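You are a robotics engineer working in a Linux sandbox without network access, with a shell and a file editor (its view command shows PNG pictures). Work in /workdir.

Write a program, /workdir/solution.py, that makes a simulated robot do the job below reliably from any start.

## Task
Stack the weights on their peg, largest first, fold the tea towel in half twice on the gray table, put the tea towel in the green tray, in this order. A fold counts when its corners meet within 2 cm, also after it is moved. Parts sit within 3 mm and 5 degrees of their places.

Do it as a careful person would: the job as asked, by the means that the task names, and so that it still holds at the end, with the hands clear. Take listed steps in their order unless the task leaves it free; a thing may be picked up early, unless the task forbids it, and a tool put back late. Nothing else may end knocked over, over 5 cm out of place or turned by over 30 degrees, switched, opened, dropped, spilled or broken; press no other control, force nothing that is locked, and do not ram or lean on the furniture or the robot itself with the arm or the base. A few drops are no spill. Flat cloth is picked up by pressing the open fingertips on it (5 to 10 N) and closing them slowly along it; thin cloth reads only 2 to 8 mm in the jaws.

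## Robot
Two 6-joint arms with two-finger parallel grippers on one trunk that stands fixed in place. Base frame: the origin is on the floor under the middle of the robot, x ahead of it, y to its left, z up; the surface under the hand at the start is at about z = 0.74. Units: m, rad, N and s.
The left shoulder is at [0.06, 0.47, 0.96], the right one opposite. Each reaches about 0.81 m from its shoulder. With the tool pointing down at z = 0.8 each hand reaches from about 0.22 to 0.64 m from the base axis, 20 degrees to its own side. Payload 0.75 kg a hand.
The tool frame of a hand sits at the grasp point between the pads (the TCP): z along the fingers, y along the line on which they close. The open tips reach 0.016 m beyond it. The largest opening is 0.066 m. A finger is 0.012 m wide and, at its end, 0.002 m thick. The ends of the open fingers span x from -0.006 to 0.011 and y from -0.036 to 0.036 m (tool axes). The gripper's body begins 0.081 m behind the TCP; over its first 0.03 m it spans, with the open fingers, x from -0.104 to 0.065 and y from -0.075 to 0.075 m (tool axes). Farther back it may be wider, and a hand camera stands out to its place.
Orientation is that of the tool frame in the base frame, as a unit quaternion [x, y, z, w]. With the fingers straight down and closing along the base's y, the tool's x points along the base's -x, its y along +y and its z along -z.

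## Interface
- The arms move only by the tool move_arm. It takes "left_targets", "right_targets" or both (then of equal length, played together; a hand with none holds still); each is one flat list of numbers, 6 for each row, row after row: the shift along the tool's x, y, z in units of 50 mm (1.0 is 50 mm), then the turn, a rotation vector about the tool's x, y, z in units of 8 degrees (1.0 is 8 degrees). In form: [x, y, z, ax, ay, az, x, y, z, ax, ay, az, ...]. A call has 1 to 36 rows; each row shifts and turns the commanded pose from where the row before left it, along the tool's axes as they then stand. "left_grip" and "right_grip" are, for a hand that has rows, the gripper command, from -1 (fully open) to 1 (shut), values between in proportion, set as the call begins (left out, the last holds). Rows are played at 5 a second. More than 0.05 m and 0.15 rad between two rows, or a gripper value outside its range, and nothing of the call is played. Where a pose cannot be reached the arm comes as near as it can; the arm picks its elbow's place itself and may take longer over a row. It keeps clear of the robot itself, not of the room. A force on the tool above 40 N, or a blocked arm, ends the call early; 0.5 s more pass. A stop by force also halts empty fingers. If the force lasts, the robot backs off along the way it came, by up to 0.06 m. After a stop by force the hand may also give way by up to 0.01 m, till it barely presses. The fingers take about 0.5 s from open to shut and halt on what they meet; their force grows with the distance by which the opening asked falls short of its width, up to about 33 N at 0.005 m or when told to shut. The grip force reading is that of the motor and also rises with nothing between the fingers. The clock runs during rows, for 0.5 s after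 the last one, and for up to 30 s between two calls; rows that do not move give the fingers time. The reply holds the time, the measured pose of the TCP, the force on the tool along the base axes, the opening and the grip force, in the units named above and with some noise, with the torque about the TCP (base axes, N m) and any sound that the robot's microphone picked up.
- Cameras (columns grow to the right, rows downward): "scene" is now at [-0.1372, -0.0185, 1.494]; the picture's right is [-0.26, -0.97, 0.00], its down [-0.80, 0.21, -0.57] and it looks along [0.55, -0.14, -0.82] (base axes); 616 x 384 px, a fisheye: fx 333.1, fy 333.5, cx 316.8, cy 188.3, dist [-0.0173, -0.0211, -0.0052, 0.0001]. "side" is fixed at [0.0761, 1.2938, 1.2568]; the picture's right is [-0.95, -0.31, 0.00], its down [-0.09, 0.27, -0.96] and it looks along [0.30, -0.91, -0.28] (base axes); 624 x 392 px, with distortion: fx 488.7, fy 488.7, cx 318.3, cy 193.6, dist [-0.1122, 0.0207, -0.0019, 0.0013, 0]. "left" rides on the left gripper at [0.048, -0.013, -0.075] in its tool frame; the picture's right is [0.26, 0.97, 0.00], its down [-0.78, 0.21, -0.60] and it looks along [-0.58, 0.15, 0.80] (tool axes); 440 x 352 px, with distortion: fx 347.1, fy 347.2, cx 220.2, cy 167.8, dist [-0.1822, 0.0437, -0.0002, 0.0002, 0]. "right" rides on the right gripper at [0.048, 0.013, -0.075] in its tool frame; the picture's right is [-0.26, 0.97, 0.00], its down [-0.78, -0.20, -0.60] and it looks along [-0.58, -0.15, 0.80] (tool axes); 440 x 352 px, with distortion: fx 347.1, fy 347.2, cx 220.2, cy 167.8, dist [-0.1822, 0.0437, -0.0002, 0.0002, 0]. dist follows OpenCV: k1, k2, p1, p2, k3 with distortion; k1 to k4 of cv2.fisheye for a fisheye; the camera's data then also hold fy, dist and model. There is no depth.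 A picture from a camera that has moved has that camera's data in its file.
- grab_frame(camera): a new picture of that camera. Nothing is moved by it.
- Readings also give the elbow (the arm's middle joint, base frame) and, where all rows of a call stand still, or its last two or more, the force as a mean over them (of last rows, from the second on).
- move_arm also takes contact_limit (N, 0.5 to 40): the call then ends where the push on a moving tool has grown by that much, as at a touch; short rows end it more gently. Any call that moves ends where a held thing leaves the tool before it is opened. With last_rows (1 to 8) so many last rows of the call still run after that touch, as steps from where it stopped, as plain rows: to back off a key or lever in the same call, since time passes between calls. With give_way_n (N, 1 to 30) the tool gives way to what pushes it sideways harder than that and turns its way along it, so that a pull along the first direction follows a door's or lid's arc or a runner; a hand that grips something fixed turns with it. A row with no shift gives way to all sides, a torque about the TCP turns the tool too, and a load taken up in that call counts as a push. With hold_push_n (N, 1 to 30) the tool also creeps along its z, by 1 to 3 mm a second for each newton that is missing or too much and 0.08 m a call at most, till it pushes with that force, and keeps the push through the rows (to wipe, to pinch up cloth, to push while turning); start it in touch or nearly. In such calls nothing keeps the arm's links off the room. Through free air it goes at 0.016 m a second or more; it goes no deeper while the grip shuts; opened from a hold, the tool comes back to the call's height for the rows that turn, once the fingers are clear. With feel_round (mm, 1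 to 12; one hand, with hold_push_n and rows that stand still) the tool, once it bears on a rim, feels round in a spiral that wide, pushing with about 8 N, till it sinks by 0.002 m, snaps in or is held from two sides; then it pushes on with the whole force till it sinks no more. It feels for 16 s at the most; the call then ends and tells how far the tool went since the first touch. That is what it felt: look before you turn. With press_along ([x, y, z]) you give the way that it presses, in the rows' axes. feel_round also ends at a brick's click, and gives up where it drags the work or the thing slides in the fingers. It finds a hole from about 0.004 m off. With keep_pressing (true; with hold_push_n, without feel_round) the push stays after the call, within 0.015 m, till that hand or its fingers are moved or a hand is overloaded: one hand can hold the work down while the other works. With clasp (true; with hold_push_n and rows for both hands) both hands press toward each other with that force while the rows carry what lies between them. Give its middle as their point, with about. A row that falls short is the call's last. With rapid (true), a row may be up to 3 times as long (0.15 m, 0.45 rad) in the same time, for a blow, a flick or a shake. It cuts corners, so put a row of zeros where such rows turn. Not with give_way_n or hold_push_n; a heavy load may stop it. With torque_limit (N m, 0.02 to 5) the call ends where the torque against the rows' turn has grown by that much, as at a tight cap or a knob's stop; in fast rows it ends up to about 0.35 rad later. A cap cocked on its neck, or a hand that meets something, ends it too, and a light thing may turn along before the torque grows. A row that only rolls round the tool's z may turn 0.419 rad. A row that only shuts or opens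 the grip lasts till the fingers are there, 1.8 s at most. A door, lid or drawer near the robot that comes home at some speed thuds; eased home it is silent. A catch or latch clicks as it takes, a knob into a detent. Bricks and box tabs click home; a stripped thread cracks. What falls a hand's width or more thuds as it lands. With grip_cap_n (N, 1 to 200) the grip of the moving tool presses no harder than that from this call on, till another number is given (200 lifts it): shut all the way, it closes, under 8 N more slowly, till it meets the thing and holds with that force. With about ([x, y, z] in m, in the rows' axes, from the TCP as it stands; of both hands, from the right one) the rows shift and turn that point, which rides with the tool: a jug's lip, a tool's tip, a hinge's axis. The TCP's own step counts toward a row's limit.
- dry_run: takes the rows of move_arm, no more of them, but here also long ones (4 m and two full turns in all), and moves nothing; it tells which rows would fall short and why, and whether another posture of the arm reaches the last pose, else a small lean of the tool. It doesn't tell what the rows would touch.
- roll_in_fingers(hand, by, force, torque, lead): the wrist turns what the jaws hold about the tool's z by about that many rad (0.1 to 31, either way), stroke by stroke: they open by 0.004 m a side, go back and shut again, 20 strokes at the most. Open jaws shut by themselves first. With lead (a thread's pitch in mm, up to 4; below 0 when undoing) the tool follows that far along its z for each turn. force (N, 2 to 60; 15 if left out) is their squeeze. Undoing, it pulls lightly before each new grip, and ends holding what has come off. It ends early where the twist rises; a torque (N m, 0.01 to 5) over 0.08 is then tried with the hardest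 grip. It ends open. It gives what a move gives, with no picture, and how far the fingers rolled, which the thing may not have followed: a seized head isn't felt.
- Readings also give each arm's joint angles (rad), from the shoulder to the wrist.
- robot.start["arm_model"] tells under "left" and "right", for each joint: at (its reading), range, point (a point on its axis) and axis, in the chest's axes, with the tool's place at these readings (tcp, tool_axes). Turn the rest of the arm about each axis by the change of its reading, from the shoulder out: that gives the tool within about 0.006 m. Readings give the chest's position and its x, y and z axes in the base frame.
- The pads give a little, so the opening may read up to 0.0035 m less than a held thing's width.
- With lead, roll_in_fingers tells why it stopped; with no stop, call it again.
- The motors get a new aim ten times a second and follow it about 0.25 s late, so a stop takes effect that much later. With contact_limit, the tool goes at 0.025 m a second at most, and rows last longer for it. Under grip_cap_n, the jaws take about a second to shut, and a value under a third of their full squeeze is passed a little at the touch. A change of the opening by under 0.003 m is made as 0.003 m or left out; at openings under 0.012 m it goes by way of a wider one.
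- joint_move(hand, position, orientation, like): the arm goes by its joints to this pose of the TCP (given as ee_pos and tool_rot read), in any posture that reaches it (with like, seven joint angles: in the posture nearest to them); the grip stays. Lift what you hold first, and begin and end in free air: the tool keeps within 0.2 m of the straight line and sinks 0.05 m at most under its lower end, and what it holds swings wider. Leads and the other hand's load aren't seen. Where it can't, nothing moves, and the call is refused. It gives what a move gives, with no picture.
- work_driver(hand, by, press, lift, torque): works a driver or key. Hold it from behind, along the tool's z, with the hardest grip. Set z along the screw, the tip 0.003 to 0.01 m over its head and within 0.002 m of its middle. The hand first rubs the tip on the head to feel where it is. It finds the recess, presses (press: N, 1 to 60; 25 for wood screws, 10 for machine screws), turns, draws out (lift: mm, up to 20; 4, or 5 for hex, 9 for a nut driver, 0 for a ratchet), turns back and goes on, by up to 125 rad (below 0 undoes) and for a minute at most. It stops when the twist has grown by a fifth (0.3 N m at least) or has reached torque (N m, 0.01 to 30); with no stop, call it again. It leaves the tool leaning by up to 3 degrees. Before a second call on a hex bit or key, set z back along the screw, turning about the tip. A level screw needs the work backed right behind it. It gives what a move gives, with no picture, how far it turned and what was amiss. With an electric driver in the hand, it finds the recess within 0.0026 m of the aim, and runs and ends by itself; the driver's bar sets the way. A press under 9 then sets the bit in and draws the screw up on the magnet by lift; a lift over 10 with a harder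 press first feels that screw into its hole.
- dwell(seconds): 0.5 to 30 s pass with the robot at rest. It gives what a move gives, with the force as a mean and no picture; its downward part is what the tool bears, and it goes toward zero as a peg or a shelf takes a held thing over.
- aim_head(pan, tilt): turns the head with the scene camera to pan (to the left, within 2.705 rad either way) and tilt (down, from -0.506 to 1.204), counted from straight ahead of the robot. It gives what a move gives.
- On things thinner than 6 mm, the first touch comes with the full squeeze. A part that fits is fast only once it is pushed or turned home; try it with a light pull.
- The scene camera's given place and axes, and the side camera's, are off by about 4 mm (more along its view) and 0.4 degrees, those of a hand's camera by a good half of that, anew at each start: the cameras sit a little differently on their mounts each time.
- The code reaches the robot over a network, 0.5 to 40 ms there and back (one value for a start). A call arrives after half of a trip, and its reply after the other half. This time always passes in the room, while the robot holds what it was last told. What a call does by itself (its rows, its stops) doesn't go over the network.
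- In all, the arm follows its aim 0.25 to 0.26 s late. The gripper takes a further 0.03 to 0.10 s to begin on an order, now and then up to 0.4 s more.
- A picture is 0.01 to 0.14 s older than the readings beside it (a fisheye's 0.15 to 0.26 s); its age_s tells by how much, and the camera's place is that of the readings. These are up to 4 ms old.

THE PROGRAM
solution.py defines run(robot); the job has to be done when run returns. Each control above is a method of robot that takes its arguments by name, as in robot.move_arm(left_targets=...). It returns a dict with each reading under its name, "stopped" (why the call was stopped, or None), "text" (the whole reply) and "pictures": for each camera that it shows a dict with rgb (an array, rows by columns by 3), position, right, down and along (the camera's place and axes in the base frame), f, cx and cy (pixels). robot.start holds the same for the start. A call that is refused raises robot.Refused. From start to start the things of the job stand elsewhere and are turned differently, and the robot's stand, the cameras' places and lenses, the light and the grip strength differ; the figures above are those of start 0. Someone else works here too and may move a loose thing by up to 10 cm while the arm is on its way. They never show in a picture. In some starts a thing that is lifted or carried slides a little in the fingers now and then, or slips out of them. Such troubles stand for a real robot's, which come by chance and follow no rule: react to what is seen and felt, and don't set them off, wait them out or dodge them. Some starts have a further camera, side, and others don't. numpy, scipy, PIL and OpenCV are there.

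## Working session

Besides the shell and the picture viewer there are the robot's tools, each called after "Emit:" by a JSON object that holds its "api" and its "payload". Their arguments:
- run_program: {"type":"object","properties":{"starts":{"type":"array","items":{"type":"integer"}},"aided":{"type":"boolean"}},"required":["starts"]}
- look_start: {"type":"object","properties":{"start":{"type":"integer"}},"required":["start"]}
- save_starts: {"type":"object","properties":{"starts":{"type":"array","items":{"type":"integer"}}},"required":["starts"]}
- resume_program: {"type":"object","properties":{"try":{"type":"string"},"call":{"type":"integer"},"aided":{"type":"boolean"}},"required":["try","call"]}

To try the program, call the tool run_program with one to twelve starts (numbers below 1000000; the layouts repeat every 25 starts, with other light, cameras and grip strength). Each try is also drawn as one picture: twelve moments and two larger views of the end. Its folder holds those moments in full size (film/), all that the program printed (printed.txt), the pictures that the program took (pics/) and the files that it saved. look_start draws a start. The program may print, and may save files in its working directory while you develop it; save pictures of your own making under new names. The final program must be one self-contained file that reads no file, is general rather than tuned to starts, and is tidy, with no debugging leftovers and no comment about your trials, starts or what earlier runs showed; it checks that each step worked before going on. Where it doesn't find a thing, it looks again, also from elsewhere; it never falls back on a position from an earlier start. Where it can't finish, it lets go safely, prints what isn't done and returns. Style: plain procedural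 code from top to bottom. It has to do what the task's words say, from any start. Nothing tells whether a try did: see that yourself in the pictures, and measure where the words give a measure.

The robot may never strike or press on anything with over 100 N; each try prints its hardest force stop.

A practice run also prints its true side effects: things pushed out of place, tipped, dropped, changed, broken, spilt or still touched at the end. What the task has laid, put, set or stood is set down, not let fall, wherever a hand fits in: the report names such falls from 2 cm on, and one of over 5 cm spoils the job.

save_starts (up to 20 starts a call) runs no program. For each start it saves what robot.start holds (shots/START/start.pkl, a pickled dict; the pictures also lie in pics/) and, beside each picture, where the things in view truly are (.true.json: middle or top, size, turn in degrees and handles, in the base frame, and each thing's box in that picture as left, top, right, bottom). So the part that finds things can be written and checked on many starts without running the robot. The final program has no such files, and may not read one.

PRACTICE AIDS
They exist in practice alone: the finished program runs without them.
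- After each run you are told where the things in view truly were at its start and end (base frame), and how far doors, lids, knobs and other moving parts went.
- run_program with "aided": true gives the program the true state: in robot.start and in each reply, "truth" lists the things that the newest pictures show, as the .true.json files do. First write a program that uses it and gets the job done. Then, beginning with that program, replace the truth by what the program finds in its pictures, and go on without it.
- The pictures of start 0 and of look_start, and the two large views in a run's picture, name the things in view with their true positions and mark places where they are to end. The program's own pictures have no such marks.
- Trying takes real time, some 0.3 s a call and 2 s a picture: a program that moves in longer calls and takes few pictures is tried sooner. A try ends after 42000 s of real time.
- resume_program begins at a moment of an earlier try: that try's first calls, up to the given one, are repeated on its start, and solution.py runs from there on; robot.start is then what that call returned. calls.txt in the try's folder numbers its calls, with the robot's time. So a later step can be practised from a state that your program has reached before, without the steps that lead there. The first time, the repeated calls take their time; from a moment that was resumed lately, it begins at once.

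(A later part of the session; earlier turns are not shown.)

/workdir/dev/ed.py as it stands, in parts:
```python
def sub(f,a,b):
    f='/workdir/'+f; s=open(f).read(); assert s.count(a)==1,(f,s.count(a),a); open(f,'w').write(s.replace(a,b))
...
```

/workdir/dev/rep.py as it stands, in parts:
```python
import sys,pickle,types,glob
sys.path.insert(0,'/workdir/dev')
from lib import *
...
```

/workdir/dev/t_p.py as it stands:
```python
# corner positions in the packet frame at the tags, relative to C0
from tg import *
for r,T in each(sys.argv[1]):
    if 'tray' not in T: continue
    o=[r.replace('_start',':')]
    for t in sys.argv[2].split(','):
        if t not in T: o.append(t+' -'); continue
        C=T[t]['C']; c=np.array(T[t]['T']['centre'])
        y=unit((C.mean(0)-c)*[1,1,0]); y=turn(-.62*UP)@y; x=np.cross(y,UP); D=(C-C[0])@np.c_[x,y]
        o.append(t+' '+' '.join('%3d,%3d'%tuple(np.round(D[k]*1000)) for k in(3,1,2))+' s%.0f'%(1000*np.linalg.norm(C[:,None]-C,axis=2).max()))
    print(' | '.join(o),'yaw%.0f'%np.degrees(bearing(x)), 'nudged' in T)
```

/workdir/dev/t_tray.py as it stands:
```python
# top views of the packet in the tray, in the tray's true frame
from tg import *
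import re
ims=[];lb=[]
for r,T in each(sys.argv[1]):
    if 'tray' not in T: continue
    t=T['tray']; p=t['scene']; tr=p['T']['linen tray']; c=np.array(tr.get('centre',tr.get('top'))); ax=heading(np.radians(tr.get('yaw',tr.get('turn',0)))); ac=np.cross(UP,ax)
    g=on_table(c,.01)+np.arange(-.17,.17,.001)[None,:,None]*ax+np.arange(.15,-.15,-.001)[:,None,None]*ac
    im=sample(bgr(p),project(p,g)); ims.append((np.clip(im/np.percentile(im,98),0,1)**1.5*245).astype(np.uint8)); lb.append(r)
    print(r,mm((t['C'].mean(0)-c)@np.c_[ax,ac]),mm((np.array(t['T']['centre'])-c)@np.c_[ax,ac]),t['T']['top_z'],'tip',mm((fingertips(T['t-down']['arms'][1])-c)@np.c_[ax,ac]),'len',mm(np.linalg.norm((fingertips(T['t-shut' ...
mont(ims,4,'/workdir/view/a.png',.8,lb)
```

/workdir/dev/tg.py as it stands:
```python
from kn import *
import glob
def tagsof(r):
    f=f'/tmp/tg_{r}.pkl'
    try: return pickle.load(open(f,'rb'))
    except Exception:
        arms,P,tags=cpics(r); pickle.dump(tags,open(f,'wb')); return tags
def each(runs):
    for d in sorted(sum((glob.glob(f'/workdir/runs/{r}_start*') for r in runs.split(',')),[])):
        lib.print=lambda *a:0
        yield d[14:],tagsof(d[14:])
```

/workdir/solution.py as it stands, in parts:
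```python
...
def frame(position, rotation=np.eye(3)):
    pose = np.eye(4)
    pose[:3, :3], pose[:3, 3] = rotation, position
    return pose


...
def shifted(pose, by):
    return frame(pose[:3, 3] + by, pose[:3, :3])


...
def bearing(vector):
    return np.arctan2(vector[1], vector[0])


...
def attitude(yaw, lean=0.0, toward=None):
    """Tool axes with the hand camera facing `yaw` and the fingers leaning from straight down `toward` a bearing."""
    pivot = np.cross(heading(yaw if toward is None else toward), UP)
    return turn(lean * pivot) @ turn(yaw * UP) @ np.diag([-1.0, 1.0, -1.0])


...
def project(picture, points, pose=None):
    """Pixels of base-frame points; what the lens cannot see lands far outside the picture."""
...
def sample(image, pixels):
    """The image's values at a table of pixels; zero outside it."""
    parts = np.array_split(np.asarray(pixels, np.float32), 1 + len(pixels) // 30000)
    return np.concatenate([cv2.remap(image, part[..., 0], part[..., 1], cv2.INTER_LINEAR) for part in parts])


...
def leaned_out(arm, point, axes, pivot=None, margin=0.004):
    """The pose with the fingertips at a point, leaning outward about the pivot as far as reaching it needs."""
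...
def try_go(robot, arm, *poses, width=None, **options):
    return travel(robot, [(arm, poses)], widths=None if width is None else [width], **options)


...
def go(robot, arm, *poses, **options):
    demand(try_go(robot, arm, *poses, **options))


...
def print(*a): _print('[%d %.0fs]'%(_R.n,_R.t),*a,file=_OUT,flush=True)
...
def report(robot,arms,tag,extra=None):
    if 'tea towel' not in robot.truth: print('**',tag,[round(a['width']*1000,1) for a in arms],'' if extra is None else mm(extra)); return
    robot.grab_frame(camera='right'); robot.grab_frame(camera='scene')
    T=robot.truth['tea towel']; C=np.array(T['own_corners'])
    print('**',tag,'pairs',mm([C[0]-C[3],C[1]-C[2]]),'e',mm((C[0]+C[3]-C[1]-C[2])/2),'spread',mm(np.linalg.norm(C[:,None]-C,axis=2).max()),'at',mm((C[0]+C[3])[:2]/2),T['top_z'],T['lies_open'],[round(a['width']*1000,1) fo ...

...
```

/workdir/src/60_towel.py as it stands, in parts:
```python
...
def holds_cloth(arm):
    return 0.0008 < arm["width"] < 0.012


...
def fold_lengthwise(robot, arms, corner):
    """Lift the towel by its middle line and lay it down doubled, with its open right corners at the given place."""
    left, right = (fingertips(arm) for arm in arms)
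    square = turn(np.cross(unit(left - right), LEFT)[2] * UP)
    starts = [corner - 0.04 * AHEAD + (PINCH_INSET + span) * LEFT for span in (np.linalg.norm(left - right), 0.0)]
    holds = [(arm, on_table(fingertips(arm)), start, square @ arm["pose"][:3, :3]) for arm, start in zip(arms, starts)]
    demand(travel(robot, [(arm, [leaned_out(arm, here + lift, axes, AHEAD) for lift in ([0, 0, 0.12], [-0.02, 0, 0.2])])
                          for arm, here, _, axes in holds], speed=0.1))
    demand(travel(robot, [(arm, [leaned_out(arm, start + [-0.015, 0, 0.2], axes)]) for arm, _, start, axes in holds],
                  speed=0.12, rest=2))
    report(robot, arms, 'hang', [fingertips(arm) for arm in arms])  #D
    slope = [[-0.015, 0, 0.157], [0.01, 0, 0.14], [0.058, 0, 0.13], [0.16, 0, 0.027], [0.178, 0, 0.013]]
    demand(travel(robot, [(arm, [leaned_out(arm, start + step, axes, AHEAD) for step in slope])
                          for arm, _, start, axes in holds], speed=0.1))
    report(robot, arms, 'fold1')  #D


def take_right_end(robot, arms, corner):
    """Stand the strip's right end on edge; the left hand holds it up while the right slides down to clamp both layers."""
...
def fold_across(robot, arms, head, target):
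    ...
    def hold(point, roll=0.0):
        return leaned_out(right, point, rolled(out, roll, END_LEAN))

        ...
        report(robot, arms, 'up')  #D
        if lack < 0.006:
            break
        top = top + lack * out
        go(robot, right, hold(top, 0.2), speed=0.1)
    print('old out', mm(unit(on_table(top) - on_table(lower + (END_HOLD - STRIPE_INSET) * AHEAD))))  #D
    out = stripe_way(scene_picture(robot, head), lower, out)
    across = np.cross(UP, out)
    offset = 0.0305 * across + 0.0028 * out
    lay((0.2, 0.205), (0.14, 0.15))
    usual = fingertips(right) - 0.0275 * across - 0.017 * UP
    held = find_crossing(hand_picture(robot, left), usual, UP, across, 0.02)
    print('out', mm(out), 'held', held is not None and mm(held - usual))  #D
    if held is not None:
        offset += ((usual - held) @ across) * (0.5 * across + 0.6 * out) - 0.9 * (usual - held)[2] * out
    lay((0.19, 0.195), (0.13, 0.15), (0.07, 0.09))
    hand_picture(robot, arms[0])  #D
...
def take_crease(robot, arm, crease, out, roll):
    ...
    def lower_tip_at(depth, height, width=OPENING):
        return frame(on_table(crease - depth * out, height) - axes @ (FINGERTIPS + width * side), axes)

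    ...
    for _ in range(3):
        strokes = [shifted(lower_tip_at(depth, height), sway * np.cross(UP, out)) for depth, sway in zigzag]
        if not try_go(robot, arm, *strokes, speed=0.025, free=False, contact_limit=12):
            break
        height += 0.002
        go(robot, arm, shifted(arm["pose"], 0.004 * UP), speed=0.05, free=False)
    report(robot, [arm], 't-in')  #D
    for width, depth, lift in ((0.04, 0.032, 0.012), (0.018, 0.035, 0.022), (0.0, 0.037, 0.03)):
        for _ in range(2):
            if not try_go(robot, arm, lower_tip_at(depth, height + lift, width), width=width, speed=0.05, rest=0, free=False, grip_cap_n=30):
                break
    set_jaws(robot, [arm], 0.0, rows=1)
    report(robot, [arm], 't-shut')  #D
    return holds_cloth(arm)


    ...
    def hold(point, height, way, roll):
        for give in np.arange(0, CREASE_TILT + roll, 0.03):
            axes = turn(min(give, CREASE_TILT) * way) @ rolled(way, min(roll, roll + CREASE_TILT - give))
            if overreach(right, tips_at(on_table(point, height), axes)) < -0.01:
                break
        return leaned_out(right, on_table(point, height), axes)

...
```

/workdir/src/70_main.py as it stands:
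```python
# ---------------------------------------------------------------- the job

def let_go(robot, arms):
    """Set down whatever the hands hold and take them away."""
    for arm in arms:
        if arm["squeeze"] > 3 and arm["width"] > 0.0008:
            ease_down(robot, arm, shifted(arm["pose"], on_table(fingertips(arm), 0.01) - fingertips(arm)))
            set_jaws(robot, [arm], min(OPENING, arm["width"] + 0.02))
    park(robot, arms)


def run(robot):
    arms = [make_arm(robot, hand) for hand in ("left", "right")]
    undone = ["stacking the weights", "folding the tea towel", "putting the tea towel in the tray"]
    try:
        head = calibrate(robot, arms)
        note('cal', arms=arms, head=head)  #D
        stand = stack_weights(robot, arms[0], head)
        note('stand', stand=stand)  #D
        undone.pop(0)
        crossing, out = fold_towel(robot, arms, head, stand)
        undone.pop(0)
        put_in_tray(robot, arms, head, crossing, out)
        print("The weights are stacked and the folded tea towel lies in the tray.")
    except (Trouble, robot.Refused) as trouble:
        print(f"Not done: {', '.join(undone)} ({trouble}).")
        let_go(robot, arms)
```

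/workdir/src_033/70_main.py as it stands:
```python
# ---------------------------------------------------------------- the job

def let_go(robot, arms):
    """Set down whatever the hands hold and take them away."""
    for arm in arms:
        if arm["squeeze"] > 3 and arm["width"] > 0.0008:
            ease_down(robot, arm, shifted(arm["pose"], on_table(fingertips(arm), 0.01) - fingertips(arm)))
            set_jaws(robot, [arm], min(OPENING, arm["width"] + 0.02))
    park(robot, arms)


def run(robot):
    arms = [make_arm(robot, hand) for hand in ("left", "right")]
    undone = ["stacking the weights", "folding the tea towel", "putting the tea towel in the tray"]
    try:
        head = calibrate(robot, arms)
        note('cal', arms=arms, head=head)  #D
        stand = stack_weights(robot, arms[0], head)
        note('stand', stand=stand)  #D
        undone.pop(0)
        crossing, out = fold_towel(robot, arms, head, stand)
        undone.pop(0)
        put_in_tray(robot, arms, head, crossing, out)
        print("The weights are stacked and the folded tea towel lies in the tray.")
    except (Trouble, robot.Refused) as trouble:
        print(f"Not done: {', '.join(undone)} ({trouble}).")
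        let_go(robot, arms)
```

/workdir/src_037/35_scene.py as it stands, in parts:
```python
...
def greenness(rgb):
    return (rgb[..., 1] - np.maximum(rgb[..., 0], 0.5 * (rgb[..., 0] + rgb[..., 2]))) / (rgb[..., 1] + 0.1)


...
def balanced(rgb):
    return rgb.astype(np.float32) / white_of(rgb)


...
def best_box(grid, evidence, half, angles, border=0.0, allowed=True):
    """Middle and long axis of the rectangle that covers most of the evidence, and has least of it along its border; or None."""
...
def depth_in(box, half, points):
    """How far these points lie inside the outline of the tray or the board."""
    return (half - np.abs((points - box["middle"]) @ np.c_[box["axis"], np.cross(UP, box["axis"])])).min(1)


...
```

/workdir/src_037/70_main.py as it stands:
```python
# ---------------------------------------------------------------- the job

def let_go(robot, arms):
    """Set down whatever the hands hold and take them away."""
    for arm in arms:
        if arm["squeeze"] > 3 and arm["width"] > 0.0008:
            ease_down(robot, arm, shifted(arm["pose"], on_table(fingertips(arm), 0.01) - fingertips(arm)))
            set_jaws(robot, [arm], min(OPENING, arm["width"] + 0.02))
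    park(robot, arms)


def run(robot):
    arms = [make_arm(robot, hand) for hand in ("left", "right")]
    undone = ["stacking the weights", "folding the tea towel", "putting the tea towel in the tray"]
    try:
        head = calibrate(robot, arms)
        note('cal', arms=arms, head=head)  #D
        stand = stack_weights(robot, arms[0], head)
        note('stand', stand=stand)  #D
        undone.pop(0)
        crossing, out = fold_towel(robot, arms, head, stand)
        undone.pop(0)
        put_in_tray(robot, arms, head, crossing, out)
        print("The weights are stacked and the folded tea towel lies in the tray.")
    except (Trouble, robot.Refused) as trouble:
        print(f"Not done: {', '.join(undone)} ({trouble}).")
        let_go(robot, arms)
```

Emit:
{"api": "run_program", "payload": {"starts": [100,102,105,108,109,110,113,114,115,117,121,123], "aided": true}}

```text
start 100: the program ran to its end; ended at 471 s after 386 calls; force stops 0; side effects: none; picture: runs/045_start100/film.png
truly, at the start (base frame, m): peg stand middle [0.592, 0.283, 0.795], turned -162.0 degrees; blue pattern weight middle [0.38, 0.424, 0.756], turned 70.0 degrees; orange pattern weight middle [0.428, 0.293, 0.756], turned 91.0 degrees; purple pattern weight middle [0.286, 0.287, 0.754], turned -162.0 degrees; yellow pattern weight middle [0.531, 0.411, 0.756], turned -64.0 degrees; red pattern weight middle [0.619, 0.416, 0.747], turned -62.0 degrees; tea towel middle [0.482, -0.017, 0.741], its own corners [[0.321, 0.213, 0.741], [0.322, -0.23, 0.741], [0.637, -0.24, 0.742], [0.637, 0.203, 0.741]], 100% lying open; gray table top [0.632, -0.18, 0.74], turned 90.0 degrees; linen tray top [0.487, -0.432, 0.744], turned -101.0 degrees
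truly, at the end (base frame, m): peg stand middle [0.572, 0.285, 0.795], turned -162.0 degrees; blue pattern weight middle [0.572, 0.285, 0.768], turned 39.0 degrees; orange pattern weight middle [0.573, 0.285, 0.782], turned 96.0 degrees; purple pattern weight middle [0.572, 0.285, 0.796], turned -20.0 degrees; yellow pattern weight middle [0.572, 0.284, 0.81], turned -79.0 degrees; red pattern weight middle [0.573, 0.285, 0.824], turned -87.0 degrees; tea towel middle [0.491, -0.442, 0.749], its own corners [[0.436, -0.321, 0.745], [0.443, -0.327, 0.749], [0.434, -0.32, 0.751], [0.432, -0.334, 0.745]], 26% lying open; gray table top [0.632, -0.18, 0.74], turned 90.0 degrees; linen tray top [0.487, -0.432, 0.744], turned -101.0 degrees; green tray middle [0.487, -0.432, 0.755], turned -101.0 degrees

start 102: the program ran to its end; ended at 457 s after 358 calls; force stops 0; side effects: none; picture: runs/045_start102/film.png
truly, at the start (base frame, m): peg stand middle [0.672, 0.369, 0.793], turned 82.0 degrees; blue pattern weight middle [0.34, 0.391, 0.753], turned 134.0 degrees; orange pattern weight middle [0.497, 0.255, 0.756], turned -150.0 degrees; purple pattern weight middle [0.423, 0.314, 0.756], turned -87.0 degrees; yellow pattern weight middle [0.49, 0.383, 0.756], turned 88.0 degrees; red pattern weight middle [0.546, 0.4, 0.756], turned 56.0 degrees; tea towel middle [0.557, -0.019, 0.741], its own corners [[0.396, 0.211, 0.741], [0.397, -0.232, 0.741], [0.712, -0.242, 0.742], [0.712, 0.201, 0.741]], 100% lying open; gray table top [0.682, -0.18, 0.74], turned 90.0 degrees; linen tray top [0.644, -0.425, 0.744], turned -99.0 degrees; weights board middle [0.503, 0.338, 0.744], turned 88.0 degrees
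truly, at the end (base frame, m): peg stand middle [0.634, 0.367, 0.795], turned 77.0 degrees; blue pattern weight middle [0.633, 0.367, 0.768], turned -99.0 degrees; orange pattern weight middle [0.634, 0.367, 0.782], turned -133.0 degrees; purple pattern weight middle [0.634, 0.367, 0.796], turned -73.0 degrees; yellow pattern weight middle [0.634, 0.367, 0.81], turned 90.0 degrees; red pattern weight middle [0.634, 0.367, 0.824], turned 63.0 degrees; tea towel middle [0.657, -0.424, 0.749], its own corners [[0.602, -0.301, 0.745], [0.599, -0.311, 0.749], [0.59, -0.309, 0.751], [0.601, -0.316, 0.745]], 27% lying open; gray table top [0.682, -0.18, 0.74], turned 90.0 degrees; linen tray top [0.644, -0.425, 0.744], turned -99.0 degrees

start 105: the program ran to its end; ended at 419 s after 343 calls; force stops 0; side effects: none; picture: runs/045_start105/film.png
truly, at the start (base frame, m): peg stand middle [0.636, 0.272, 0.795], turned -80.0 degrees; blue pattern weight middle [0.335, 0.278, 0.753], turned -98.0 degrees; orange pattern weight middle [0.522, 0.19, 0.754], turned 65.0 degrees; purple pattern weight middle [0.47, 0.297, 0.756], turned 168.0 degrees; yellow pattern weight middle [0.568, 0.359, 0.756], turned -22.0 degrees; red pattern weight middle [0.376, 0.191, 0.752], turned -35.0 degrees; tea towel middle [0.521, -0.053, 0.741], its own corners [[0.359, 0.177, 0.741], [0.362, -0.266, 0.741], [0.677, -0.275, 0.742], [0.675, 0.168, 0.741]], 100% lying open; gray table top [0.682, -0.23, 0.74], turned 90.0 degrees; linen tray top [0.599, -0.489, 0.744], turned -84.0 degrees; weights board middle [0.502, 0.295, 0.744], turned 90.0 degrees
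truly, at the end (base frame, m): peg stand middle [0.627, 0.275, 0.795], turned -80.0 degrees; blue pattern weight middle [0.626, 0.275, 0.768], turned 30.0 degrees; orange pattern weight middle [0.626, 0.275, 0.782], turned 105.0 degrees; purple pattern weight middle [0.627, 0.275, 0.796], turned 175.0 degrees; yellow pattern weight middle [0.626, 0.276, 0.81], turned -26.0 degrees; red pattern weight middle [0.626, 0.276, 0.824], turned 15.0 degrees; tea towel middle [0.608, -0.496, 0.749], its own corners [[0.533, -0.383, 0.745], [0.536, -0.393, 0.749], [0.525, -0.393, 0.751], [0.532, -0.398, 0.745]], 26% lying open; gray table top [0.682, -0.23, 0.74], turned 90.0 degrees; linen tray top [0.599, -0.489, 0.744], turned -84.0 degrees

start 108: the program ran to its end; ended at 468 s after 365 calls; force stops 0; side effects: none; picture: runs/045_start108/film.png
truly, at the start (base frame, m): peg stand middle [0.597, 0.278, 0.792], turned -97.0 degrees; blue pattern weight middle [0.297, 0.421, 0.755], turned 11.0 degrees; orange pattern weight middle [0.418, 0.283, 0.753], turned -77.0 degrees; purple pattern weight middle [0.289, 0.319, 0.753], turned -33.0 degrees; yellow pattern weight middle [0.443, 0.368, 0.756], turned 48.0 degrees; red pattern weight middle [0.541, 0.384, 0.756], turned -114.0 degrees; tea towel middle [0.471, 0.047, 0.741], its own corners [[0.309, 0.277, 0.741], [0.311, -0.167, 0.741], [0.627, -0.176, 0.742], [0.625, 0.267, 0.741]], 100% lying open; gray table top [0.632, -0.13, 0.74], turned 90.0 degrees; linen tray top [0.594, -0.374, 0.744], turned -68.0 degrees; weights board middle [0.452, 0.395, 0.744], turned 90.0 degrees
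truly, at the end (base frame, m): peg stand middle [0.591, 0.319, 0.795], turned -98.0 degrees; blue pattern weight middle [0.59, 0.319, 0.768], turned -124.0 degrees; orange pattern weight middle [0.59, 0.319, 0.782], turned -32.0 degrees; purple pattern weight middle [0.591, 0.318, 0.796], turned 115.0 degrees; yellow pattern weight middle [0.59, 0.319, 0.81], turned 47.0 degrees; red pattern weight middle [0.59, 0.319, 0.824], turned -120.0 degrees; tea towel middle [0.612, -0.37, 0.749], its own corners [[0.506, -0.284, 0.745], [0.517, -0.295, 0.749], [0.508, -0.292, 0.751], [0.509, -0.299, 0.745]], 27% lying open; gray table top [0.632, -0.13, 0.74], turned 90.0 degrees; linen tray top [0.594, -0.374, 0.744], turned -68.0 degrees; weights board middle [0.452, 0.395, 0.744], turned 90.0 degrees

start 109: the program ran to its end; ended at 402 s after 333 calls; force stops 0; side effects: none; picture: runs/045_start109/film.png
truly, at the start (base frame, m): peg stand middle [0.317, 0.406, 0.795], turned -172.0 degrees; blue pattern weight middle [0.456, 0.31, 0.756], turned -177.0 degrees; orange pattern weight middle [0.614, 0.393, 0.753], turned 12.0 degrees; purple pattern weight middle [0.338, 0.278, 0.756], turned -174.0 degrees; yellow pattern weight middle [0.613, 0.316, 0.753], turned -90.0 degrees; red pattern weight middle [0.427, 0.252, 0.756], turned -97.0 degrees; tea towel middle [0.479, -0.013, 0.741], its own corners [[0.314, 0.214, 0.741], [0.323, -0.229, 0.741], [0.638, -0.233, 0.742], [0.63, 0.209, 0.741]], 100% lying open; gray table top [0.632, -0.18, 0.74], turned 90.0 degrees; linen tray top [0.591, -0.407, 0.744], turned -66.0 degrees; weights board middle [0.452, 0.345, 0.744], turned 90.0 degrees
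truly, at the end (base frame, m): peg stand middle [0.317, 0.406, 0.795], turned -172.0 degrees; blue pattern weight middle [0.316, 0.405, 0.768], turned -141.0 degrees; orange pattern weight middle [0.316, 0.406, 0.782], turned -3.0 degrees; purple pattern weight middle [0.316, 0.406, 0.796], turned -160.0 degrees; yellow pattern weight middle [0.316, 0.406, 0.81], turned -149.0 degrees; red pattern weight middle [0.316, 0.405, 0.824], turned -80.0 degrees; tea towel middle [0.61, -0.413, 0.749], its own corners [[0.508, -0.324, 0.745], [0.512, -0.334, 0.749], [0.504, -0.335, 0.751], [0.511, -0.341, 0.745]], 26% lying open; gray table top [0.632, -0.18, 0.74], turned 90.0 degrees; linen tray top [0.591, -0.407, 0.744], turned -66.0 degrees; weights board middle [0.452, 0.345, 0.744], turned 90.0 degrees

start 110: the program ran to its end; ended at 457 s after 353 calls; force stops 0; side effects: none; picture: runs/045_start110/film.png
truly, at the start (base frame, m): peg stand middle [0.617, 0.24, 0.792], turned -57.0 degrees; blue pattern weight middle [0.453, 0.34, 0.756], turned 21.0 degrees; orange pattern weight middle [0.442, 0.24, 0.754], turned 91.0 degrees; purple pattern weight middle [0.294, 0.302, 0.754], turned 67.0 degrees; yellow pattern weight middle [0.615, 0.379, 0.752], turned -8.0 degrees; red pattern weight middle [0.538, 0.448, 0.753], turned -175.0 degrees; tea towel middle [0.471, -0.003, 0.741], its own corners [[0.309, 0.227, 0.741], [0.311, -0.217, 0.741], [0.627, -0.226, 0.742], [0.625, 0.217, 0.741]], 100% lying open; gray table top [0.632, -0.18, 0.74], turned 90.0 degrees; linen tray top [0.613, -0.431, 0.744], turned -102.0 degrees
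truly, at the end (base frame, m): peg stand middle [0.593, 0.278, 0.795], turned -54.0 degrees; blue pattern weight middle [0.593, 0.278, 0.768], turned 19.0 degrees; orange pattern weight middle [0.593, 0.278, 0.782], turned -18.0 degrees; purple pattern weight middle [0.592, 0.279, 0.796], turned -140.0 degrees; yellow pattern weight middle [0.592, 0.278, 0.81], turned -27.0 degrees; red pattern weight middle [0.592, 0.278, 0.824], turned -105.0 degrees; tea towel middle [0.616, -0.438, 0.748], its own corners [[0.571, -0.31, 0.745], [0.564, -0.32, 0.748], [0.557, -0.319, 0.75], [0.571, -0.326, 0.745]], 27% lying open; gray table top [0.632, -0.18, 0.74], turned 90.0 degrees; linen tray top [0.613, -0.431, 0.744], turned -102.0 degrees; weights board middle [0.451, 0.343, 0.744], turned 92.0 degrees

start 113: the program ran to its end; ended at 451 s after 362 calls; force stops 0; side effects: none; picture: runs/045_start113/film.png
truly, at the start (base frame, m): peg stand middle [0.38, 0.297, 0.795], turned -177.0 degrees; blue pattern weight middle [0.484, 0.282, 0.756], turned -167.0 degrees; orange pattern weight middle [0.391, 0.135, 0.755], turned 71.0 degrees; purple pattern weight middle [0.299, 0.328, 0.756], turned 85.0 degrees; yellow pattern weight middle [0.292, 0.262, 0.756], turned -17.0 degrees; red pattern weight middle [0.565, 0.159, 0.754], turned -138.0 degrees; tea towel middle [0.421, -0.103, 0.741], its own corners [[0.259, 0.127, 0.741], [0.262, -0.316, 0.741], [0.577, -0.326, 0.742], [0.575, 0.118, 0.741]], 100% lying open; gray table top [0.582, -0.28, 0.74], turned 90.0 degrees; linen tray top [0.484, -0.544, 0.744], turned -67.0 degrees; weights board middle [0.413, 0.234, 0.744], turned 87.0 degrees
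truly, at the end (base frame, m): peg stand middle [0.378, 0.296, 0.795], turned -177.0 degrees; blue pattern weight middle [0.377, 0.296, 0.768], turned 180.0 degrees; orange pattern weight middle [0.377, 0.296, 0.782], turned 107.0 degrees; purple pattern weight middle [0.377, 0.296, 0.796], turned -49.0 degrees; yellow pattern weight middle [0.378, 0.296, 0.81], turned -64.0 degrees; red pattern weight middle [0.378, 0.296, 0.824], turned 179.0 degrees; tea towel middle [0.488, -0.548, 0.748], its own corners [[0.387, -0.46, 0.745], [0.391, -0.467, 0.749], [0.386, -0.461, 0.751], [0.39, -0.477, 0.745]], 27% lying open; gray table top [0.582, -0.28, 0.74], turned 90.0 degrees; linen tray top [0.484, -0.544, 0.744], turned -67.0 degrees; green tray middle [0.484, -0.544, 0.755], turned -67.0 degrees

start 114: the program ran to its end; ended at 482 s after 383 calls; force stops 0; side effects: none; picture: runs/045_start114/film.png
truly, at the start (base frame, m): peg stand middle [0.629, 0.264, 0.793], turned -1.0 degrees; blue pattern weight middle [0.313, 0.407, 0.755], turned -5.0 degrees; orange pattern weight middle [0.522, 0.409, 0.756], turned -117.0 degrees; purple pattern weight middle [0.415, 0.357, 0.756], turned -51.0 degrees; yellow pattern weight middle [0.476, 0.285, 0.756], turned -121.0 degrees; red pattern weight middle [0.619, 0.445, 0.753], turned -106.0 degrees; tea towel middle [0.471, -0.003, 0.741], its own corners [[0.309, 0.227, 0.741], [0.312, -0.216, 0.741], [0.627, -0.226, 0.742], [0.625, 0.218, 0.741]], 100% lying open; gray table top [0.632, -0.18, 0.74], turned 90.0 degrees; linen tray top [0.606, -0.42, 0.744], turned -65.0 degrees
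truly, at the end (base frame, m): peg stand middle [0.599, 0.29, 0.795], turned -1.0 degrees; blue pattern weight middle [0.598, 0.291, 0.768], turned -137.0 degrees; orange pattern weight middle [0.598, 0.29, 0.782], turned -96.0 degrees; purple pattern weight middle [0.6, 0.29, 0.796], turned -54.0 degrees; yellow pattern weight middle [0.598, 0.291, 0.81], turned -116.0 degrees; red pattern weight middle [0.598, 0.291, 0.824], turned -174.0 degrees; tea towel middle [0.607, -0.415, 0.749], its own corners [[0.495, -0.338, 0.745], [0.504, -0.343, 0.749], [0.495, -0.348, 0.751], [0.499, -0.352, 0.745]], 26% lying open; gray table top [0.632, -0.18, 0.74], turned 90.0 degrees; linen tray top [0.606, -0.42, 0.744], turned -65.0 degrees

start 115: the program ran to its end; ended at 500 s after 385 calls; force stops 0; side effects: none; picture: runs/045_start115/film.png
truly, at the start (base frame, m): peg stand middle [0.54, 0.232, 0.793], turned 91.0 degrees; blue pattern weight middle [0.32, 0.391, 0.756], turned 89.0 degrees; orange pattern weight middle [0.369, 0.316, 0.756], turned 165.0 degrees; purple pattern weight middle [0.29, 0.321, 0.756], turned 108.0 degrees; yellow pattern weight middle [0.407, 0.428, 0.756], turned -141.0 degrees; red pattern weight middle [0.301, 0.257, 0.756], turned 171.0 degrees; tea towel middle [0.421, -0.003, 0.741], its own corners [[0.259, 0.227, 0.741], [0.261, -0.217, 0.741], [0.577, -0.226, 0.742], [0.575, 0.217, 0.741]], 100% lying open; gray table top [0.582, -0.18, 0.74], turned 90.0 degrees; linen tray top [0.437, -0.404, 0.744], turned -102.0 degrees; weights board middle [0.419, 0.344, 0.744], turned 89.0 degrees
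truly, at the end (base frame, m): peg stand middle [0.543, 0.274, 0.795], turned 91.0 degrees; blue pattern weight middle [0.543, 0.275, 0.768], turned 18.0 degrees; orange pattern weight middle [0.543, 0.275, 0.782], turned 166.0 degrees; purple pattern weight middle [0.543, 0.274, 0.796], turned 168.0 degrees; yellow pattern weight middle [0.542, 0.275, 0.81], turned -157.0 degrees; red pattern weight middle [0.543, 0.275, 0.824], turned -167.0 degrees; tea towel middle [0.44, -0.397, 0.748], its own corners [[0.383, -0.274, 0.745], [0.384, -0.285, 0.749], [0.375, -0.284, 0.751], [0.383, -0.287, 0.745]], 26% lying open; gray table top [0.582, -0.18, 0.74], turned 90.0 degrees; linen tray top [0.437, -0.404, 0.744], turned -102.0 degrees; green tray middle [0.437, -0.404, 0.755], turned -102.0 degrees; weights board middle [0.419, 0.344, 0.744], turned 89.0 degrees

start 117: the program ran to its end; ended at 511 s after 399 calls; force stops 0; side effects: none; picture: runs/045_start117/film.png
truly, at the start (base frame, m): peg stand middle [0.622, 0.411, 0.792], turned -68.0 degrees; blue pattern weight middle [0.281, 0.365, 0.752], turned -99.0 degrees; orange pattern weight middle [0.427, 0.277, 0.756], turned 156.0 degrees; purple pattern weight middle [0.454, 0.367, 0.756], turned 149.0 degrees; yellow pattern weight middle [0.365, 0.373, 0.756], turned -59.0 degrees; red pattern weight middle [0.283, 0.266, 0.747], turned -105.0 degrees; tea towel middle [0.501, -0.015, 0.741], its own corners [[0.336, 0.212, 0.741], [0.345, -0.23, 0.741], [0.66, -0.235, 0.742], [0.652, 0.208, 0.741]], 100% lying open; gray table top [0.632, -0.18, 0.74], turned 90.0 degrees; linen tray top [0.534, -0.411, 0.744], turned -100.0 degrees; weights board middle [0.452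, 0.345, 0.744], turned 90.0 degrees
truly, at the end (base frame, m): peg stand middle [0.58, 0.409, 0.795], turned -68.0 degrees; blue pattern weight middle [0.579, 0.409, 0.768], turned 40.0 degrees; orange pattern weight middle [0.58, 0.408, 0.782], turned 162.0 degrees; purple pattern weight middle [0.579, 0.408, 0.796], turned 156.0 degrees; yellow pattern weight middle [0.58, 0.408, 0.81], turned -65.0 degrees; red pattern weight middle [0.581, 0.409, 0.824], turned -117.0 degrees; tea towel middle [0.533, -0.408, 0.749], its own corners [[0.469, -0.288, 0.745], [0.474, -0.298, 0.749], [0.463, -0.299, 0.751], [0.468, -0.3, 0.745]], 26% lying open; gray table top [0.632, -0.18, 0.74], turned 90.0 degrees; linen tray top [0.534, -0.411, 0.744], turned -100.0 degrees; weights board middle [0.452, 0.345, 0.744], turned 90.0 degrees; green tray middle [0.534, -0.411, 0.755], turned -100.0 degrees

start 121: the program ran to its end; ended at 433 s after 341 calls; force stops 0; side effects: none; picture: runs/045_start121/film.png
truly, at the start (base frame, m): peg stand middle [0.592, 0.293, 0.795], turned -138.0 degrees; blue pattern weight middle [0.299, 0.386, 0.753], turned -100.0 degrees; orange pattern weight middle [0.298, 0.305, 0.753], turned -84.0 degrees; purple pattern weight middle [0.479, 0.322, 0.756], turned 51.0 degrees; yellow pattern weight middle [0.421, 0.395, 0.756], turned -155.0 degrees; red pattern weight middle [0.454, 0.237, 0.752], turned 122.0 degrees; tea towel middle [0.471, -0.003, 0.741], its own corners [[0.309, 0.227, 0.741], [0.312, -0.216, 0.741], [0.627, -0.226, 0.742], [0.625, 0.218, 0.741]], 100% lying open; gray table top [0.632, -0.18, 0.74], turned 90.0 degrees; linen tray top [0.507, -0.419, 0.744], turned -93.0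 degrees; weights board middle [0.465, 0.342, 0.744], turned 88.0 degrees
truly, at the end (base frame, m): peg stand middle [0.589, 0.291, 0.795], turned -138.0 degrees; blue pattern weight middle [0.59, 0.291, 0.768], turned 29.0 degrees; orange pattern weight middle [0.589, 0.292, 0.782], turned 80.0 degrees; purple pattern weight middle [0.59, 0.291, 0.796], turned 52.0 degrees; yellow pattern weight middle [0.59, 0.291, 0.81], turned -163.0 degrees; red pattern weight middle [0.588, 0.291, 0.824], turned 13.0 degrees; tea towel middle [0.513, -0.415, 0.749], its own corners [[0.439, -0.302, 0.746], [0.443, -0.311, 0.749], [0.436, -0.312, 0.751], [0.438, -0.314, 0.745]], 26% lying open; gray table top [0.632, -0.18, 0.74], turned 90.0 degrees; linen tray top [0.507, -0.419, 0.744], turned -93.0 degrees; green tray middle [0.507, -0.419, 0.755], turned -93.0 degrees

start 123: the program ran to its end; ended at 471 s after 381 calls; force stops 0; side effects: none; picture: runs/045_start123/film.png
truly, at the start (base frame, m): peg stand middle [0.548, 0.235, 0.793], turned -61.0 degrees; blue pattern weight middle [0.285, 0.384, 0.753], turned 81.0 degrees; orange pattern weight middle [0.413, 0.304, 0.756], turned 3.0 degrees; purple pattern weight middle [0.32, 0.263, 0.756], turned 136.0 degrees; yellow pattern weight middle [0.472, 0.405, 0.756], turned 65.0 degrees; red pattern weight middle [0.566, 0.414, 0.756], turned -171.0 degrees; tea towel middle [0.471, -0.003, 0.741], its own corners [[0.309, 0.227, 0.741], [0.311, -0.217, 0.741], [0.627, -0.226, 0.742], [0.625, 0.217, 0.741]], 100% lying open; gray table top [0.632, -0.18, 0.74], turned 90.0 degrees; linen tray top [0.559, -0.436, 0.744], turned -65.0 degrees; weights board middle [0.452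, 0.345, 0.744], turned 90.0 degrees
truly, at the end (base frame, m): peg stand middle [0.543, 0.278, 0.795], turned -60.0 degrees; blue pattern weight middle [0.544, 0.277, 0.768], turned -152.0 degrees; orange pattern weight middle [0.542, 0.278, 0.782], turned -14.0 degrees; purple pattern weight middle [0.543, 0.277, 0.796], turned 157.0 degrees; yellow pattern weight middle [0.542, 0.278, 0.81], turned 51.0 degrees; red pattern weight middle [0.543, 0.277, 0.824], turned 173.0 degrees; tea towel middle [0.561, -0.438, 0.749], its own corners [[0.447, -0.362, 0.745], [0.457, -0.369, 0.749], [0.448, -0.372, 0.751], [0.453, -0.377, 0.745]], 27% lying open; gray table top [0.632, -0.18, 0.74], turned 90.0 degrees; linen tray top [0.559, -0.436, 0.744], turned -65.0 degrees; weights board middle [0.452, 0.345, 0.744], turned 90.0 degrees
```

```bash
cd /workdir && cp -r src src_045; cd dev; python3 t_p.py 045 fold2,tray; python3 t_tray.py 045 | cut -c1-90; grep -hE "stopped|heard|Not done|Traceback|NOT SEEN" ../runs/045*/out.txt | cut -c1-120; grep -c "lies in the tray" ../runs/045*/out.txt | tr '\n' ' '
```

```text
045:100 | fold2  -2,-12  10, -4   3,  4 s18 | tray  -2,-14   8, -5  -2,  1 s15 yaw-10 False
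045:102 | fold2  -2,-12   1, -9  -7, -5 s12 | tray   1,-15  -2,-10 -11,-10 s16 yaw-8 False
045:105 | fold2  -2,-13   7,-11   1,  0 s15 | tray  -1,-15   3,-10  -8,-10 s15 yaw1 False
045:108 | fold2  -2,-13  12,-15   7, -4 s20 | tray  -2,-15   7,-14   0, -8 s16 yaw17 False
045:109 | fold2  -1,-14   4,-10  -1,  0 s15 | tray  -2,-17   1,-11  -7, -9 s17 yaw16 False
045:110 | fold2   3,-13   0, -8  -5, -3 s14 | tray   4,-16  -5,-11 -12,-12 s17 yaw-13 False
045:113 | fold2   0,-14   8, -9   5,  2 s17 | tray  -2,-17   2, -8  -1, -1 s18 yaw15 False
045:114 | fold2   0,-12   8, -9   4,  0 s14 | tray  -1,-14   6, -8  -4, -9 s15 yaw22 False
045:115 | fold2   2,-14   5,-10   0, -5 s14 | tray   2,-13   3,-11  -6,-11 s14 yaw-8 True
045:117 | fold2  -1,-12   9, -7   2,  0 s14 | tray   0,-12   6, -9  -5,-12 s14 yaw-6 False
045:121 | fold2  -1,-12   7, -6   6, -3 s14 | tray  -1,-12   4, -9  -3,-10 s12 yaw-0 False
045:123 | fold2  -1,-13  10,-10   6,  1 s17 | tray   0,-16   7,-10  -3,-10 s16 yaw23 False
045_start100 [-95,-70] [9,6] 0.774 tip [73,7] len 189 in tray 0.9957983193277311 0.1
045_start102 [-107,-64] [-3,13] 0.777 tip [73,7] len 188 in tray 0.9914163090128756 0.0
045_start105 [-104,-57] [8,8] 0.774 tip [77,16] len 195 in tray 0.9952830188679245 0.0
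045_start108 [-107,-47] [3,18] 0.777 tip [76,5] len 191 in tray 0.9578059071729957 0.0
045_start109 [-101,-45] [13,15] 0.774 tip [81,9] len 195 in tray 0.990909090909091 0.06
045_start110 [-100,-70] [6,4] 0.771 tip [75,7] len 189 in tray 0.995850622406639 0.02
045_start113 [-109,-58] [5,2] 0.772 tip [73,-10] len 190 in tray 0.9715639810426541 0.0
045_start114 [-113,-66] [-4,3] 0.775 tip [73,6] len 197 in tray 0.9724770642201835 0.0
045_start115 [-107,-80] [-7,1] 0.772 tip [72,8] len 197 in tray 0.9748953974895398 0.0
045_start117 [-102,-84] [-3,-2] 0.775 tip [69,10] len 189 in tray 0.9957081545064378 0.1
045_start121 [-106,-74] [-4,6] 0.774 tip [76,14] len 202 in tray 1.0 0.0429864253393665
045_start123 [-105,-70] [3,1] 0.776 tip [70,3] len 192 in tray 0.990521327014218 0.06
[78 101s]    [call 78 stopped: stopped in row 5 (left hand): the held thing left the tool; the commanded pose is now the
[270 339s] PEG NOT SEEN
[271 341s]    [call 271 stopped: stopped in row 7 (left hand): the force on the tool changed by as much as was asked; th
[242 311s] PEG NOT SEEN
[243 313s]    [call 243 stopped: stopped in row 6 (left hand): the force on the tool changed by as much as was asked; th
[151 195s]    [call 151 stopped: stopped in row 6 (left hand): the force on the tool changed by as much as was asked; th
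[149 201s]    [call 149 stopped: stopped in row 7 (left hand): the held thing left the tool; the commanded pose is now t
[149 201s]    [call 149 heard: thud]
[283 369s] PEG NOT SEEN
[284 370s]    [call 284 stopped: stopped in row 6 (left hand): the force on the tool changed by as much as was asked; th
../runs/045_start100/out.txt:1 ../runs/045_start102/out.txt:1 ../runs/045_start105/out.txt:1 ../runs/045_start108/out.txt:1 ../runs/045_start109/out.txt:1 ../runs/045_start110/out.txt:1 ../runs/045_start113/out.txt:1 ../runs/045_start114/out.txt:1 ../runs/045_start115/out.txt:1 ../runs/045_start117/out.txt:1 ../runs/045_start121/out.txt:1 ../runs/045_start123/out.txt:1 
```

View /workdir/view/a.png

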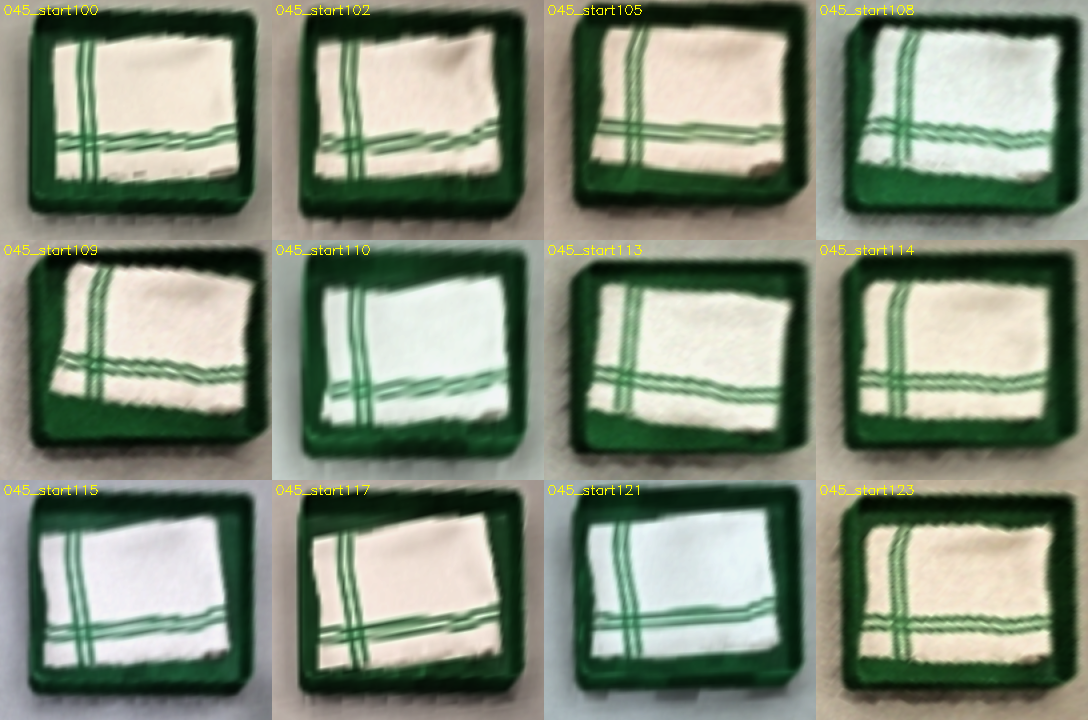

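```bash
cd /workdir && cat > src/10_head.py <<'EOF'
"""Stack the ring weights on their peg, fold the tea towel twice and lay it in the green tray.

The arms and cameras are first calibrated on the towel's stripes. The left hand then threads the weights, measuring each
weight and the peg with its camera. Both hands lift the towel by its middle line for the first fold; the right hand lays
one end onto the other for the second fold and draws the folded towel into the tray.

Poses are 4 x 4 matrices in the base frame unless said otherwise. Units are m, rad, N and s.
"""
import cv2
import numpy as np
from scipy.linalg import block_diag
from scipy.optimize import least_squares
from scipy.spatial.transform import Rotation

AHEAD, LEFT, UP = np.eye(3)
TABLE_Z = 0.74

# The robot; points on the hand are in the tool frame.
JOINTS = [0, 1, 3, 4, 5, 6]
REACH = 0.585
OPENING = 0.066
FINGERTIPS = np.array([0.003, 0.0, 0.016])
FINGER_CORNER = np.array([0.009, 0.033, 0.016])
HAND_OUTLINE = np.array([[-0.104, 0.0, -0.1], [0.065, 0.0, -0.1], [0.0, -0.075, -0.1], [0.0, 0.075, -0.1]])
TRUNK_FRONT = 0.178
BEARING_FORCE = 14
HEAD_TILT = 0.88

# The weights, largest first, their stand and the board under it. Hues are (middle, spread) in degrees.
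WEIGHTS = ["blue", "orange", "purple", "yellow", "red"]
RADIUS = dict(blue=0.029, orange=0.0255, purple=0.022, yellow=0.0185, red=0.015, stand=0.04)
HUE = dict(blue=(222, 15), orange=(24, 8), purple=(264, 17), yellow=(52, 9), red=(2, 12), stand=(26, 8))
THICKNESS, BORE = 0.014, 0.006
BASE_HEIGHT, PEG_TOP, PEG_RADIUS = 0.012, 0.092, 0.005
WEIGHT_HOLD = np.array([0.003, 0.0, 0.0113])
SAFE_HEIGHT = 0.14
BOARD_HALF = np.array([0.15, 0.095])
BOARD_HEIGHT = 0.009

# The towel, its double stripes, and how it is held for the first fold, for the second, and on its way into the tray.
TOWEL_LENGTH, TOWEL_WIDTH = 0.443, 0.316
STRIPE, STRIPE_INSET, CROSSING_SPAN = 0.0067, 0.043, 0.2365
PINCH_INSET = 0.016
END_HOLD, END_DEPTH, END_LEAN = 0.07, 0.023, -0.2
CREASE_PLACE, CREASE_TILT, CREASE_STEER = 0.073, 0.33, -0.16

# The tray.
TRAY_HALF = np.array([0.135, 0.115])
TRAY_HEIGHT = 0.03


class Trouble(Exception):
    """A step of the job could not be done."""
EOF
grep -n '"board"\|HUE\[' src/*.py | cut -c1-120
cat > /tmp/e1.py <<'EOF'
import sys; sys.path.insert(0,'/workdir/dev')
from ed import *
f='src/60_towel.py'
sub(f,'offset = 0.0305 * across + 0.0028 * out','offset = 0.0295 * across + 0.003 * out')
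sub(f,'''    report(robot, arms, 'fold1')  #D
''','''    report(robot, arms, 'fold1')  #D
    if not all(holds_cloth(arm) for arm in arms):
        raise Trouble("the towel slipped from the fingers during the first fold")
''')
sub('src/70_main.py','except (Trouble, robot.Refused) as','except (Trouble, robot.Refused, ValueError, cv2.error) as')
EOF
python3 /tmp/e1.py; python3 dev/build.py final; wc solution.py; awk 'length>130 {print FILENAME": "FNR": "length}' solution.py | tr '\n' ';'; python3 - <<'EOF'
import ast,re
s=open('/workdir/solution.py').read(); t=ast.parse(s)
names=[n.name for n in t.body if isinstance(n,ast.FunctionDef)]+[x.id for n in t.body if isinstance(n,ast.Assign) for x in ast.walk(n.targets[0]) if isinstance(x,ast.Name)]
loads=[n.id for n in ast.walk(t) if isinstance(n,ast.Name) and isinstance(n.ctx,ast.Load)]
print('\nunused',[n for n in names if n not in loads])
import builtins
for f in t.body:
    if isinstance(f,ast.FunctionDef):
        st={n.id for n in ast.walk(f) if isinstance(n,ast.Name) and isinstance(n.ctx,ast.Store)}|{a.arg for a in ast.walk(f) if isinstance(a,ast.arg)}|{g.name for g in ast.walk(f) if isinstance(g,(ast.FunctionDef,ast.ExceptHandler)) and g is not f}
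        ld={n.id for n in ast.walk(f) if isinstance(n,ast.Name) and isinstance(n.ctx,ast.Load)}
        u=st-ld-{'_'}; m=ld-st-set(names)-set(dir(builtins))-{'np','cv2','Rotation','least_squares','block_diag','Trouble'}
        if u or m: print(f.name,u,m)
print([l for l in s.split('\n') if 'print(' in l or '#' in l and not l.startswith('#')])
EOF
awk 'length>130' solution.py
```

```text
src/45_solids.py:32:    hue, spread = HUE[kind]
 1630 10279 81583 solution.py
solution.py: 499: 133;solution.py: 506: 133;solution.py: 1110: 133;solution.py: 1113: 139;solution.py: 1145: 133;solution.py: 1352: 141;solution.py: 1398: 135;solution.py: 1421: 142;solution.py: 1517: 141;solution.py: 1539: 143;solution.py: 1573: 139;solution.py: 1597: 149;
unused []
fit_solid {'share'} set()
['        print("The weights are stacked and the folded tea towel lies in the tray.")', '        print(f"Not done: {\', \'.join(undone)} ({trouble}).")']
    """The tray's footprint is green at the heights of both its foot and its rim. If it was seen before, it may be partly covered."""
    return best_box(grid, 5 * green - np.float32(0.3) * pale, TRAY_HALF, np.degrees(bearing(before["axis"])) + np.arange(-24, 25, 3))
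    way = max(axis, -axis, key=lambda way: min(0.03, np.linalg.norm(obstacles - middle - 0.025 * way, axis=1).min()) - 0.02 * way[1])
    start = min((leaned_out(arm, behind, attitude(bearing(way) + yaw), pivot) for yaw in (np.pi / 2, -np.pi / 2) for pivot in (way, None)),
    weight = best_fit([close_picture(robot, arm)], parts_of(kind), [weight], [0.003, 0.003, 0.002, 0.06, 0.06], (14, 10, 7, 5, 3, 3))
            poses = [leaned_out(arm, point, attitude(bearing(-side * along), lean - less), across, 0.02) for less in np.arange(0, 0.55, 0.1)]
    go(robot, left, shifted(left["pose"], 0.12 * UP), shifted(clamp, 0.07 * back + 0.03 * UP), shifted(clamp, 0.05 * back), speed=0.15)
    go(robot, left, shifted(left["pose"], 0.05 * back + 0.03 * UP), frame([corner[0] + 0.08, 0.2, TABLE_Z + 0.16], attitude(-np.pi / 2, 0.4)))
            if not try_go(robot, arm, lower_tip_at(depth, height + lift, width), width=width, speed=0.05, rest=0, free=False, grip_cap_n=30):
            path = [here, middle - before * axis + swerve * across, middle + 0.02 * axis + 0.6 * swerve * across, middle + CREASE_PLACE * axis]
    green, depth = sample(greenness(balanced(picture["rgb"])), project(picture, points[None]))[0] > 0.15, depth_in(tray, TRAY_HALF, points)
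        go(robot, right, lifted, *[hold(end - back * way, height, way, 0.2) for back, height in ((0.2, 0.26), (0.19, 0.21), (0.0, 0.06))], speed=0.1)
```

```bash
cd /workdir && cat > /tmp/e1.py <<'EOF'
import sys; sys.path.insert(0,'/workdir/dev')
from ed import *
f='src/35_scene.py'
sub(f,'''"""The tray's footprint is green at the heights of both its foot and its rim. If it was seen before, it may be partly covered."""''',
'''"""The tray's footprint is green at the heights of its foot and its rim. If seen before, it may be partly covered."""''')
sub(f,'''    return best_box(grid, 5 * green - np.float32(0.3) * pale, TRAY_HALF, np.degrees(bearing(before["axis"])) + np.arange(-24, 25, 3))''',
'''    angles = np.degrees(bearing(before["axis"])) + np.arange(-24, 25, 3)
    return best_box(grid, 5 * green - np.float32(0.3) * pale, TRAY_HALF, angles)''')
f='src/50_weights.py'
sub(f,'''    way = max(axis, -axis, key=lambda way: min(0.03,''','''    way = max(axis, -axis, key=lambda way:
              min(0.03,''')
sub(f,'''    start = min((leaned_out(arm, behind, attitude(bearing(way) + yaw), pivot) for yaw in (np.pi / 2, -np.pi / 2) for pivot in (way, None)),
                key=lambda pose: strain''','''    poses = [leaned_out(arm, behind, attitude(bearing(way) + side * np.pi / 2), pivot) for side in (1, -1) for pivot in (way, None)]
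    start = min(poses, key=lambda pose: strain''')
sub(f,'''[weight], [0.003, 0.003, 0.002, 0.06, 0.06], (14''','''[weight],
                      [0.003, 0.003, 0.002, 0.06, 0.06], (14''')
f='src/60_towel.py'
sub(f,'''across, 0.02) for less in''','''across, 0.02)
                     for less in''')
sub(f,'''shifted(clamp, 0.07 * back + 0.03 * UP), shifted(clamp''','''shifted(clamp, 0.07 * back + 0.03 * UP),
       shifted(clamp''')
sub(f,'''0.05 * back + 0.03 * UP), frame([''','''0.05 * back + 0.03 * UP),
       frame([''')
sub(f,'''        for _ in range(2):
            if not try_go(robot, arm, lower_tip_at(depth, height + lift, width), width=''','''        pose = lower_tip_at(depth, height + lift, width)
        for _ in range(2):
            if not try_go(robot, arm, pose, width=''')
sub(f,'''0.6 * swerve * across, middle + CREASE''','''0.6 * swerve * across,
                    middle + CREASE''')
sub(f,'''    green, depth = sample(greenness(balanced(picture["rgb"])), project(picture, points[None]))[0] > 0.15, depth_in(tray, TRAY_HALF, points)''',
'''    green = sample(greenness(balanced(picture["rgb"])), project(picture, points[None]))[0] > 0.15
    depth = depth_in(tray, TRAY_HALF, points)''')
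sub(f,'''        go(robot, right, lifted, *[hold(end - back * way, height, way, 0.2) for back, height in ((0.2, 0.26), (0.19, 0.21), (0.0, 0.06))], speed=0.1)''',
'''        slope = (0.2, 0.26), (0.19, 0.21), (0.0, 0.06)
        go(robot, right, lifted, *[hold(end - back * way, height, way, 0.2) for back, height in slope], speed=0.1)''')
EOF
python3 /tmp/e1.py; python3 dev/build.py final; python3 -c "import solution"; rm -rf __pycache__; cd dev; python3 t_fk2.py 037_start52 2>&1 | tail -2; cd ..; cp solution.py final_046.py; md5sum solution.py
```

```text
   tray 37 76
the towel does not lie within the tray
c3327a2c4204878dc76ec236c5c669a0  solution.py
```

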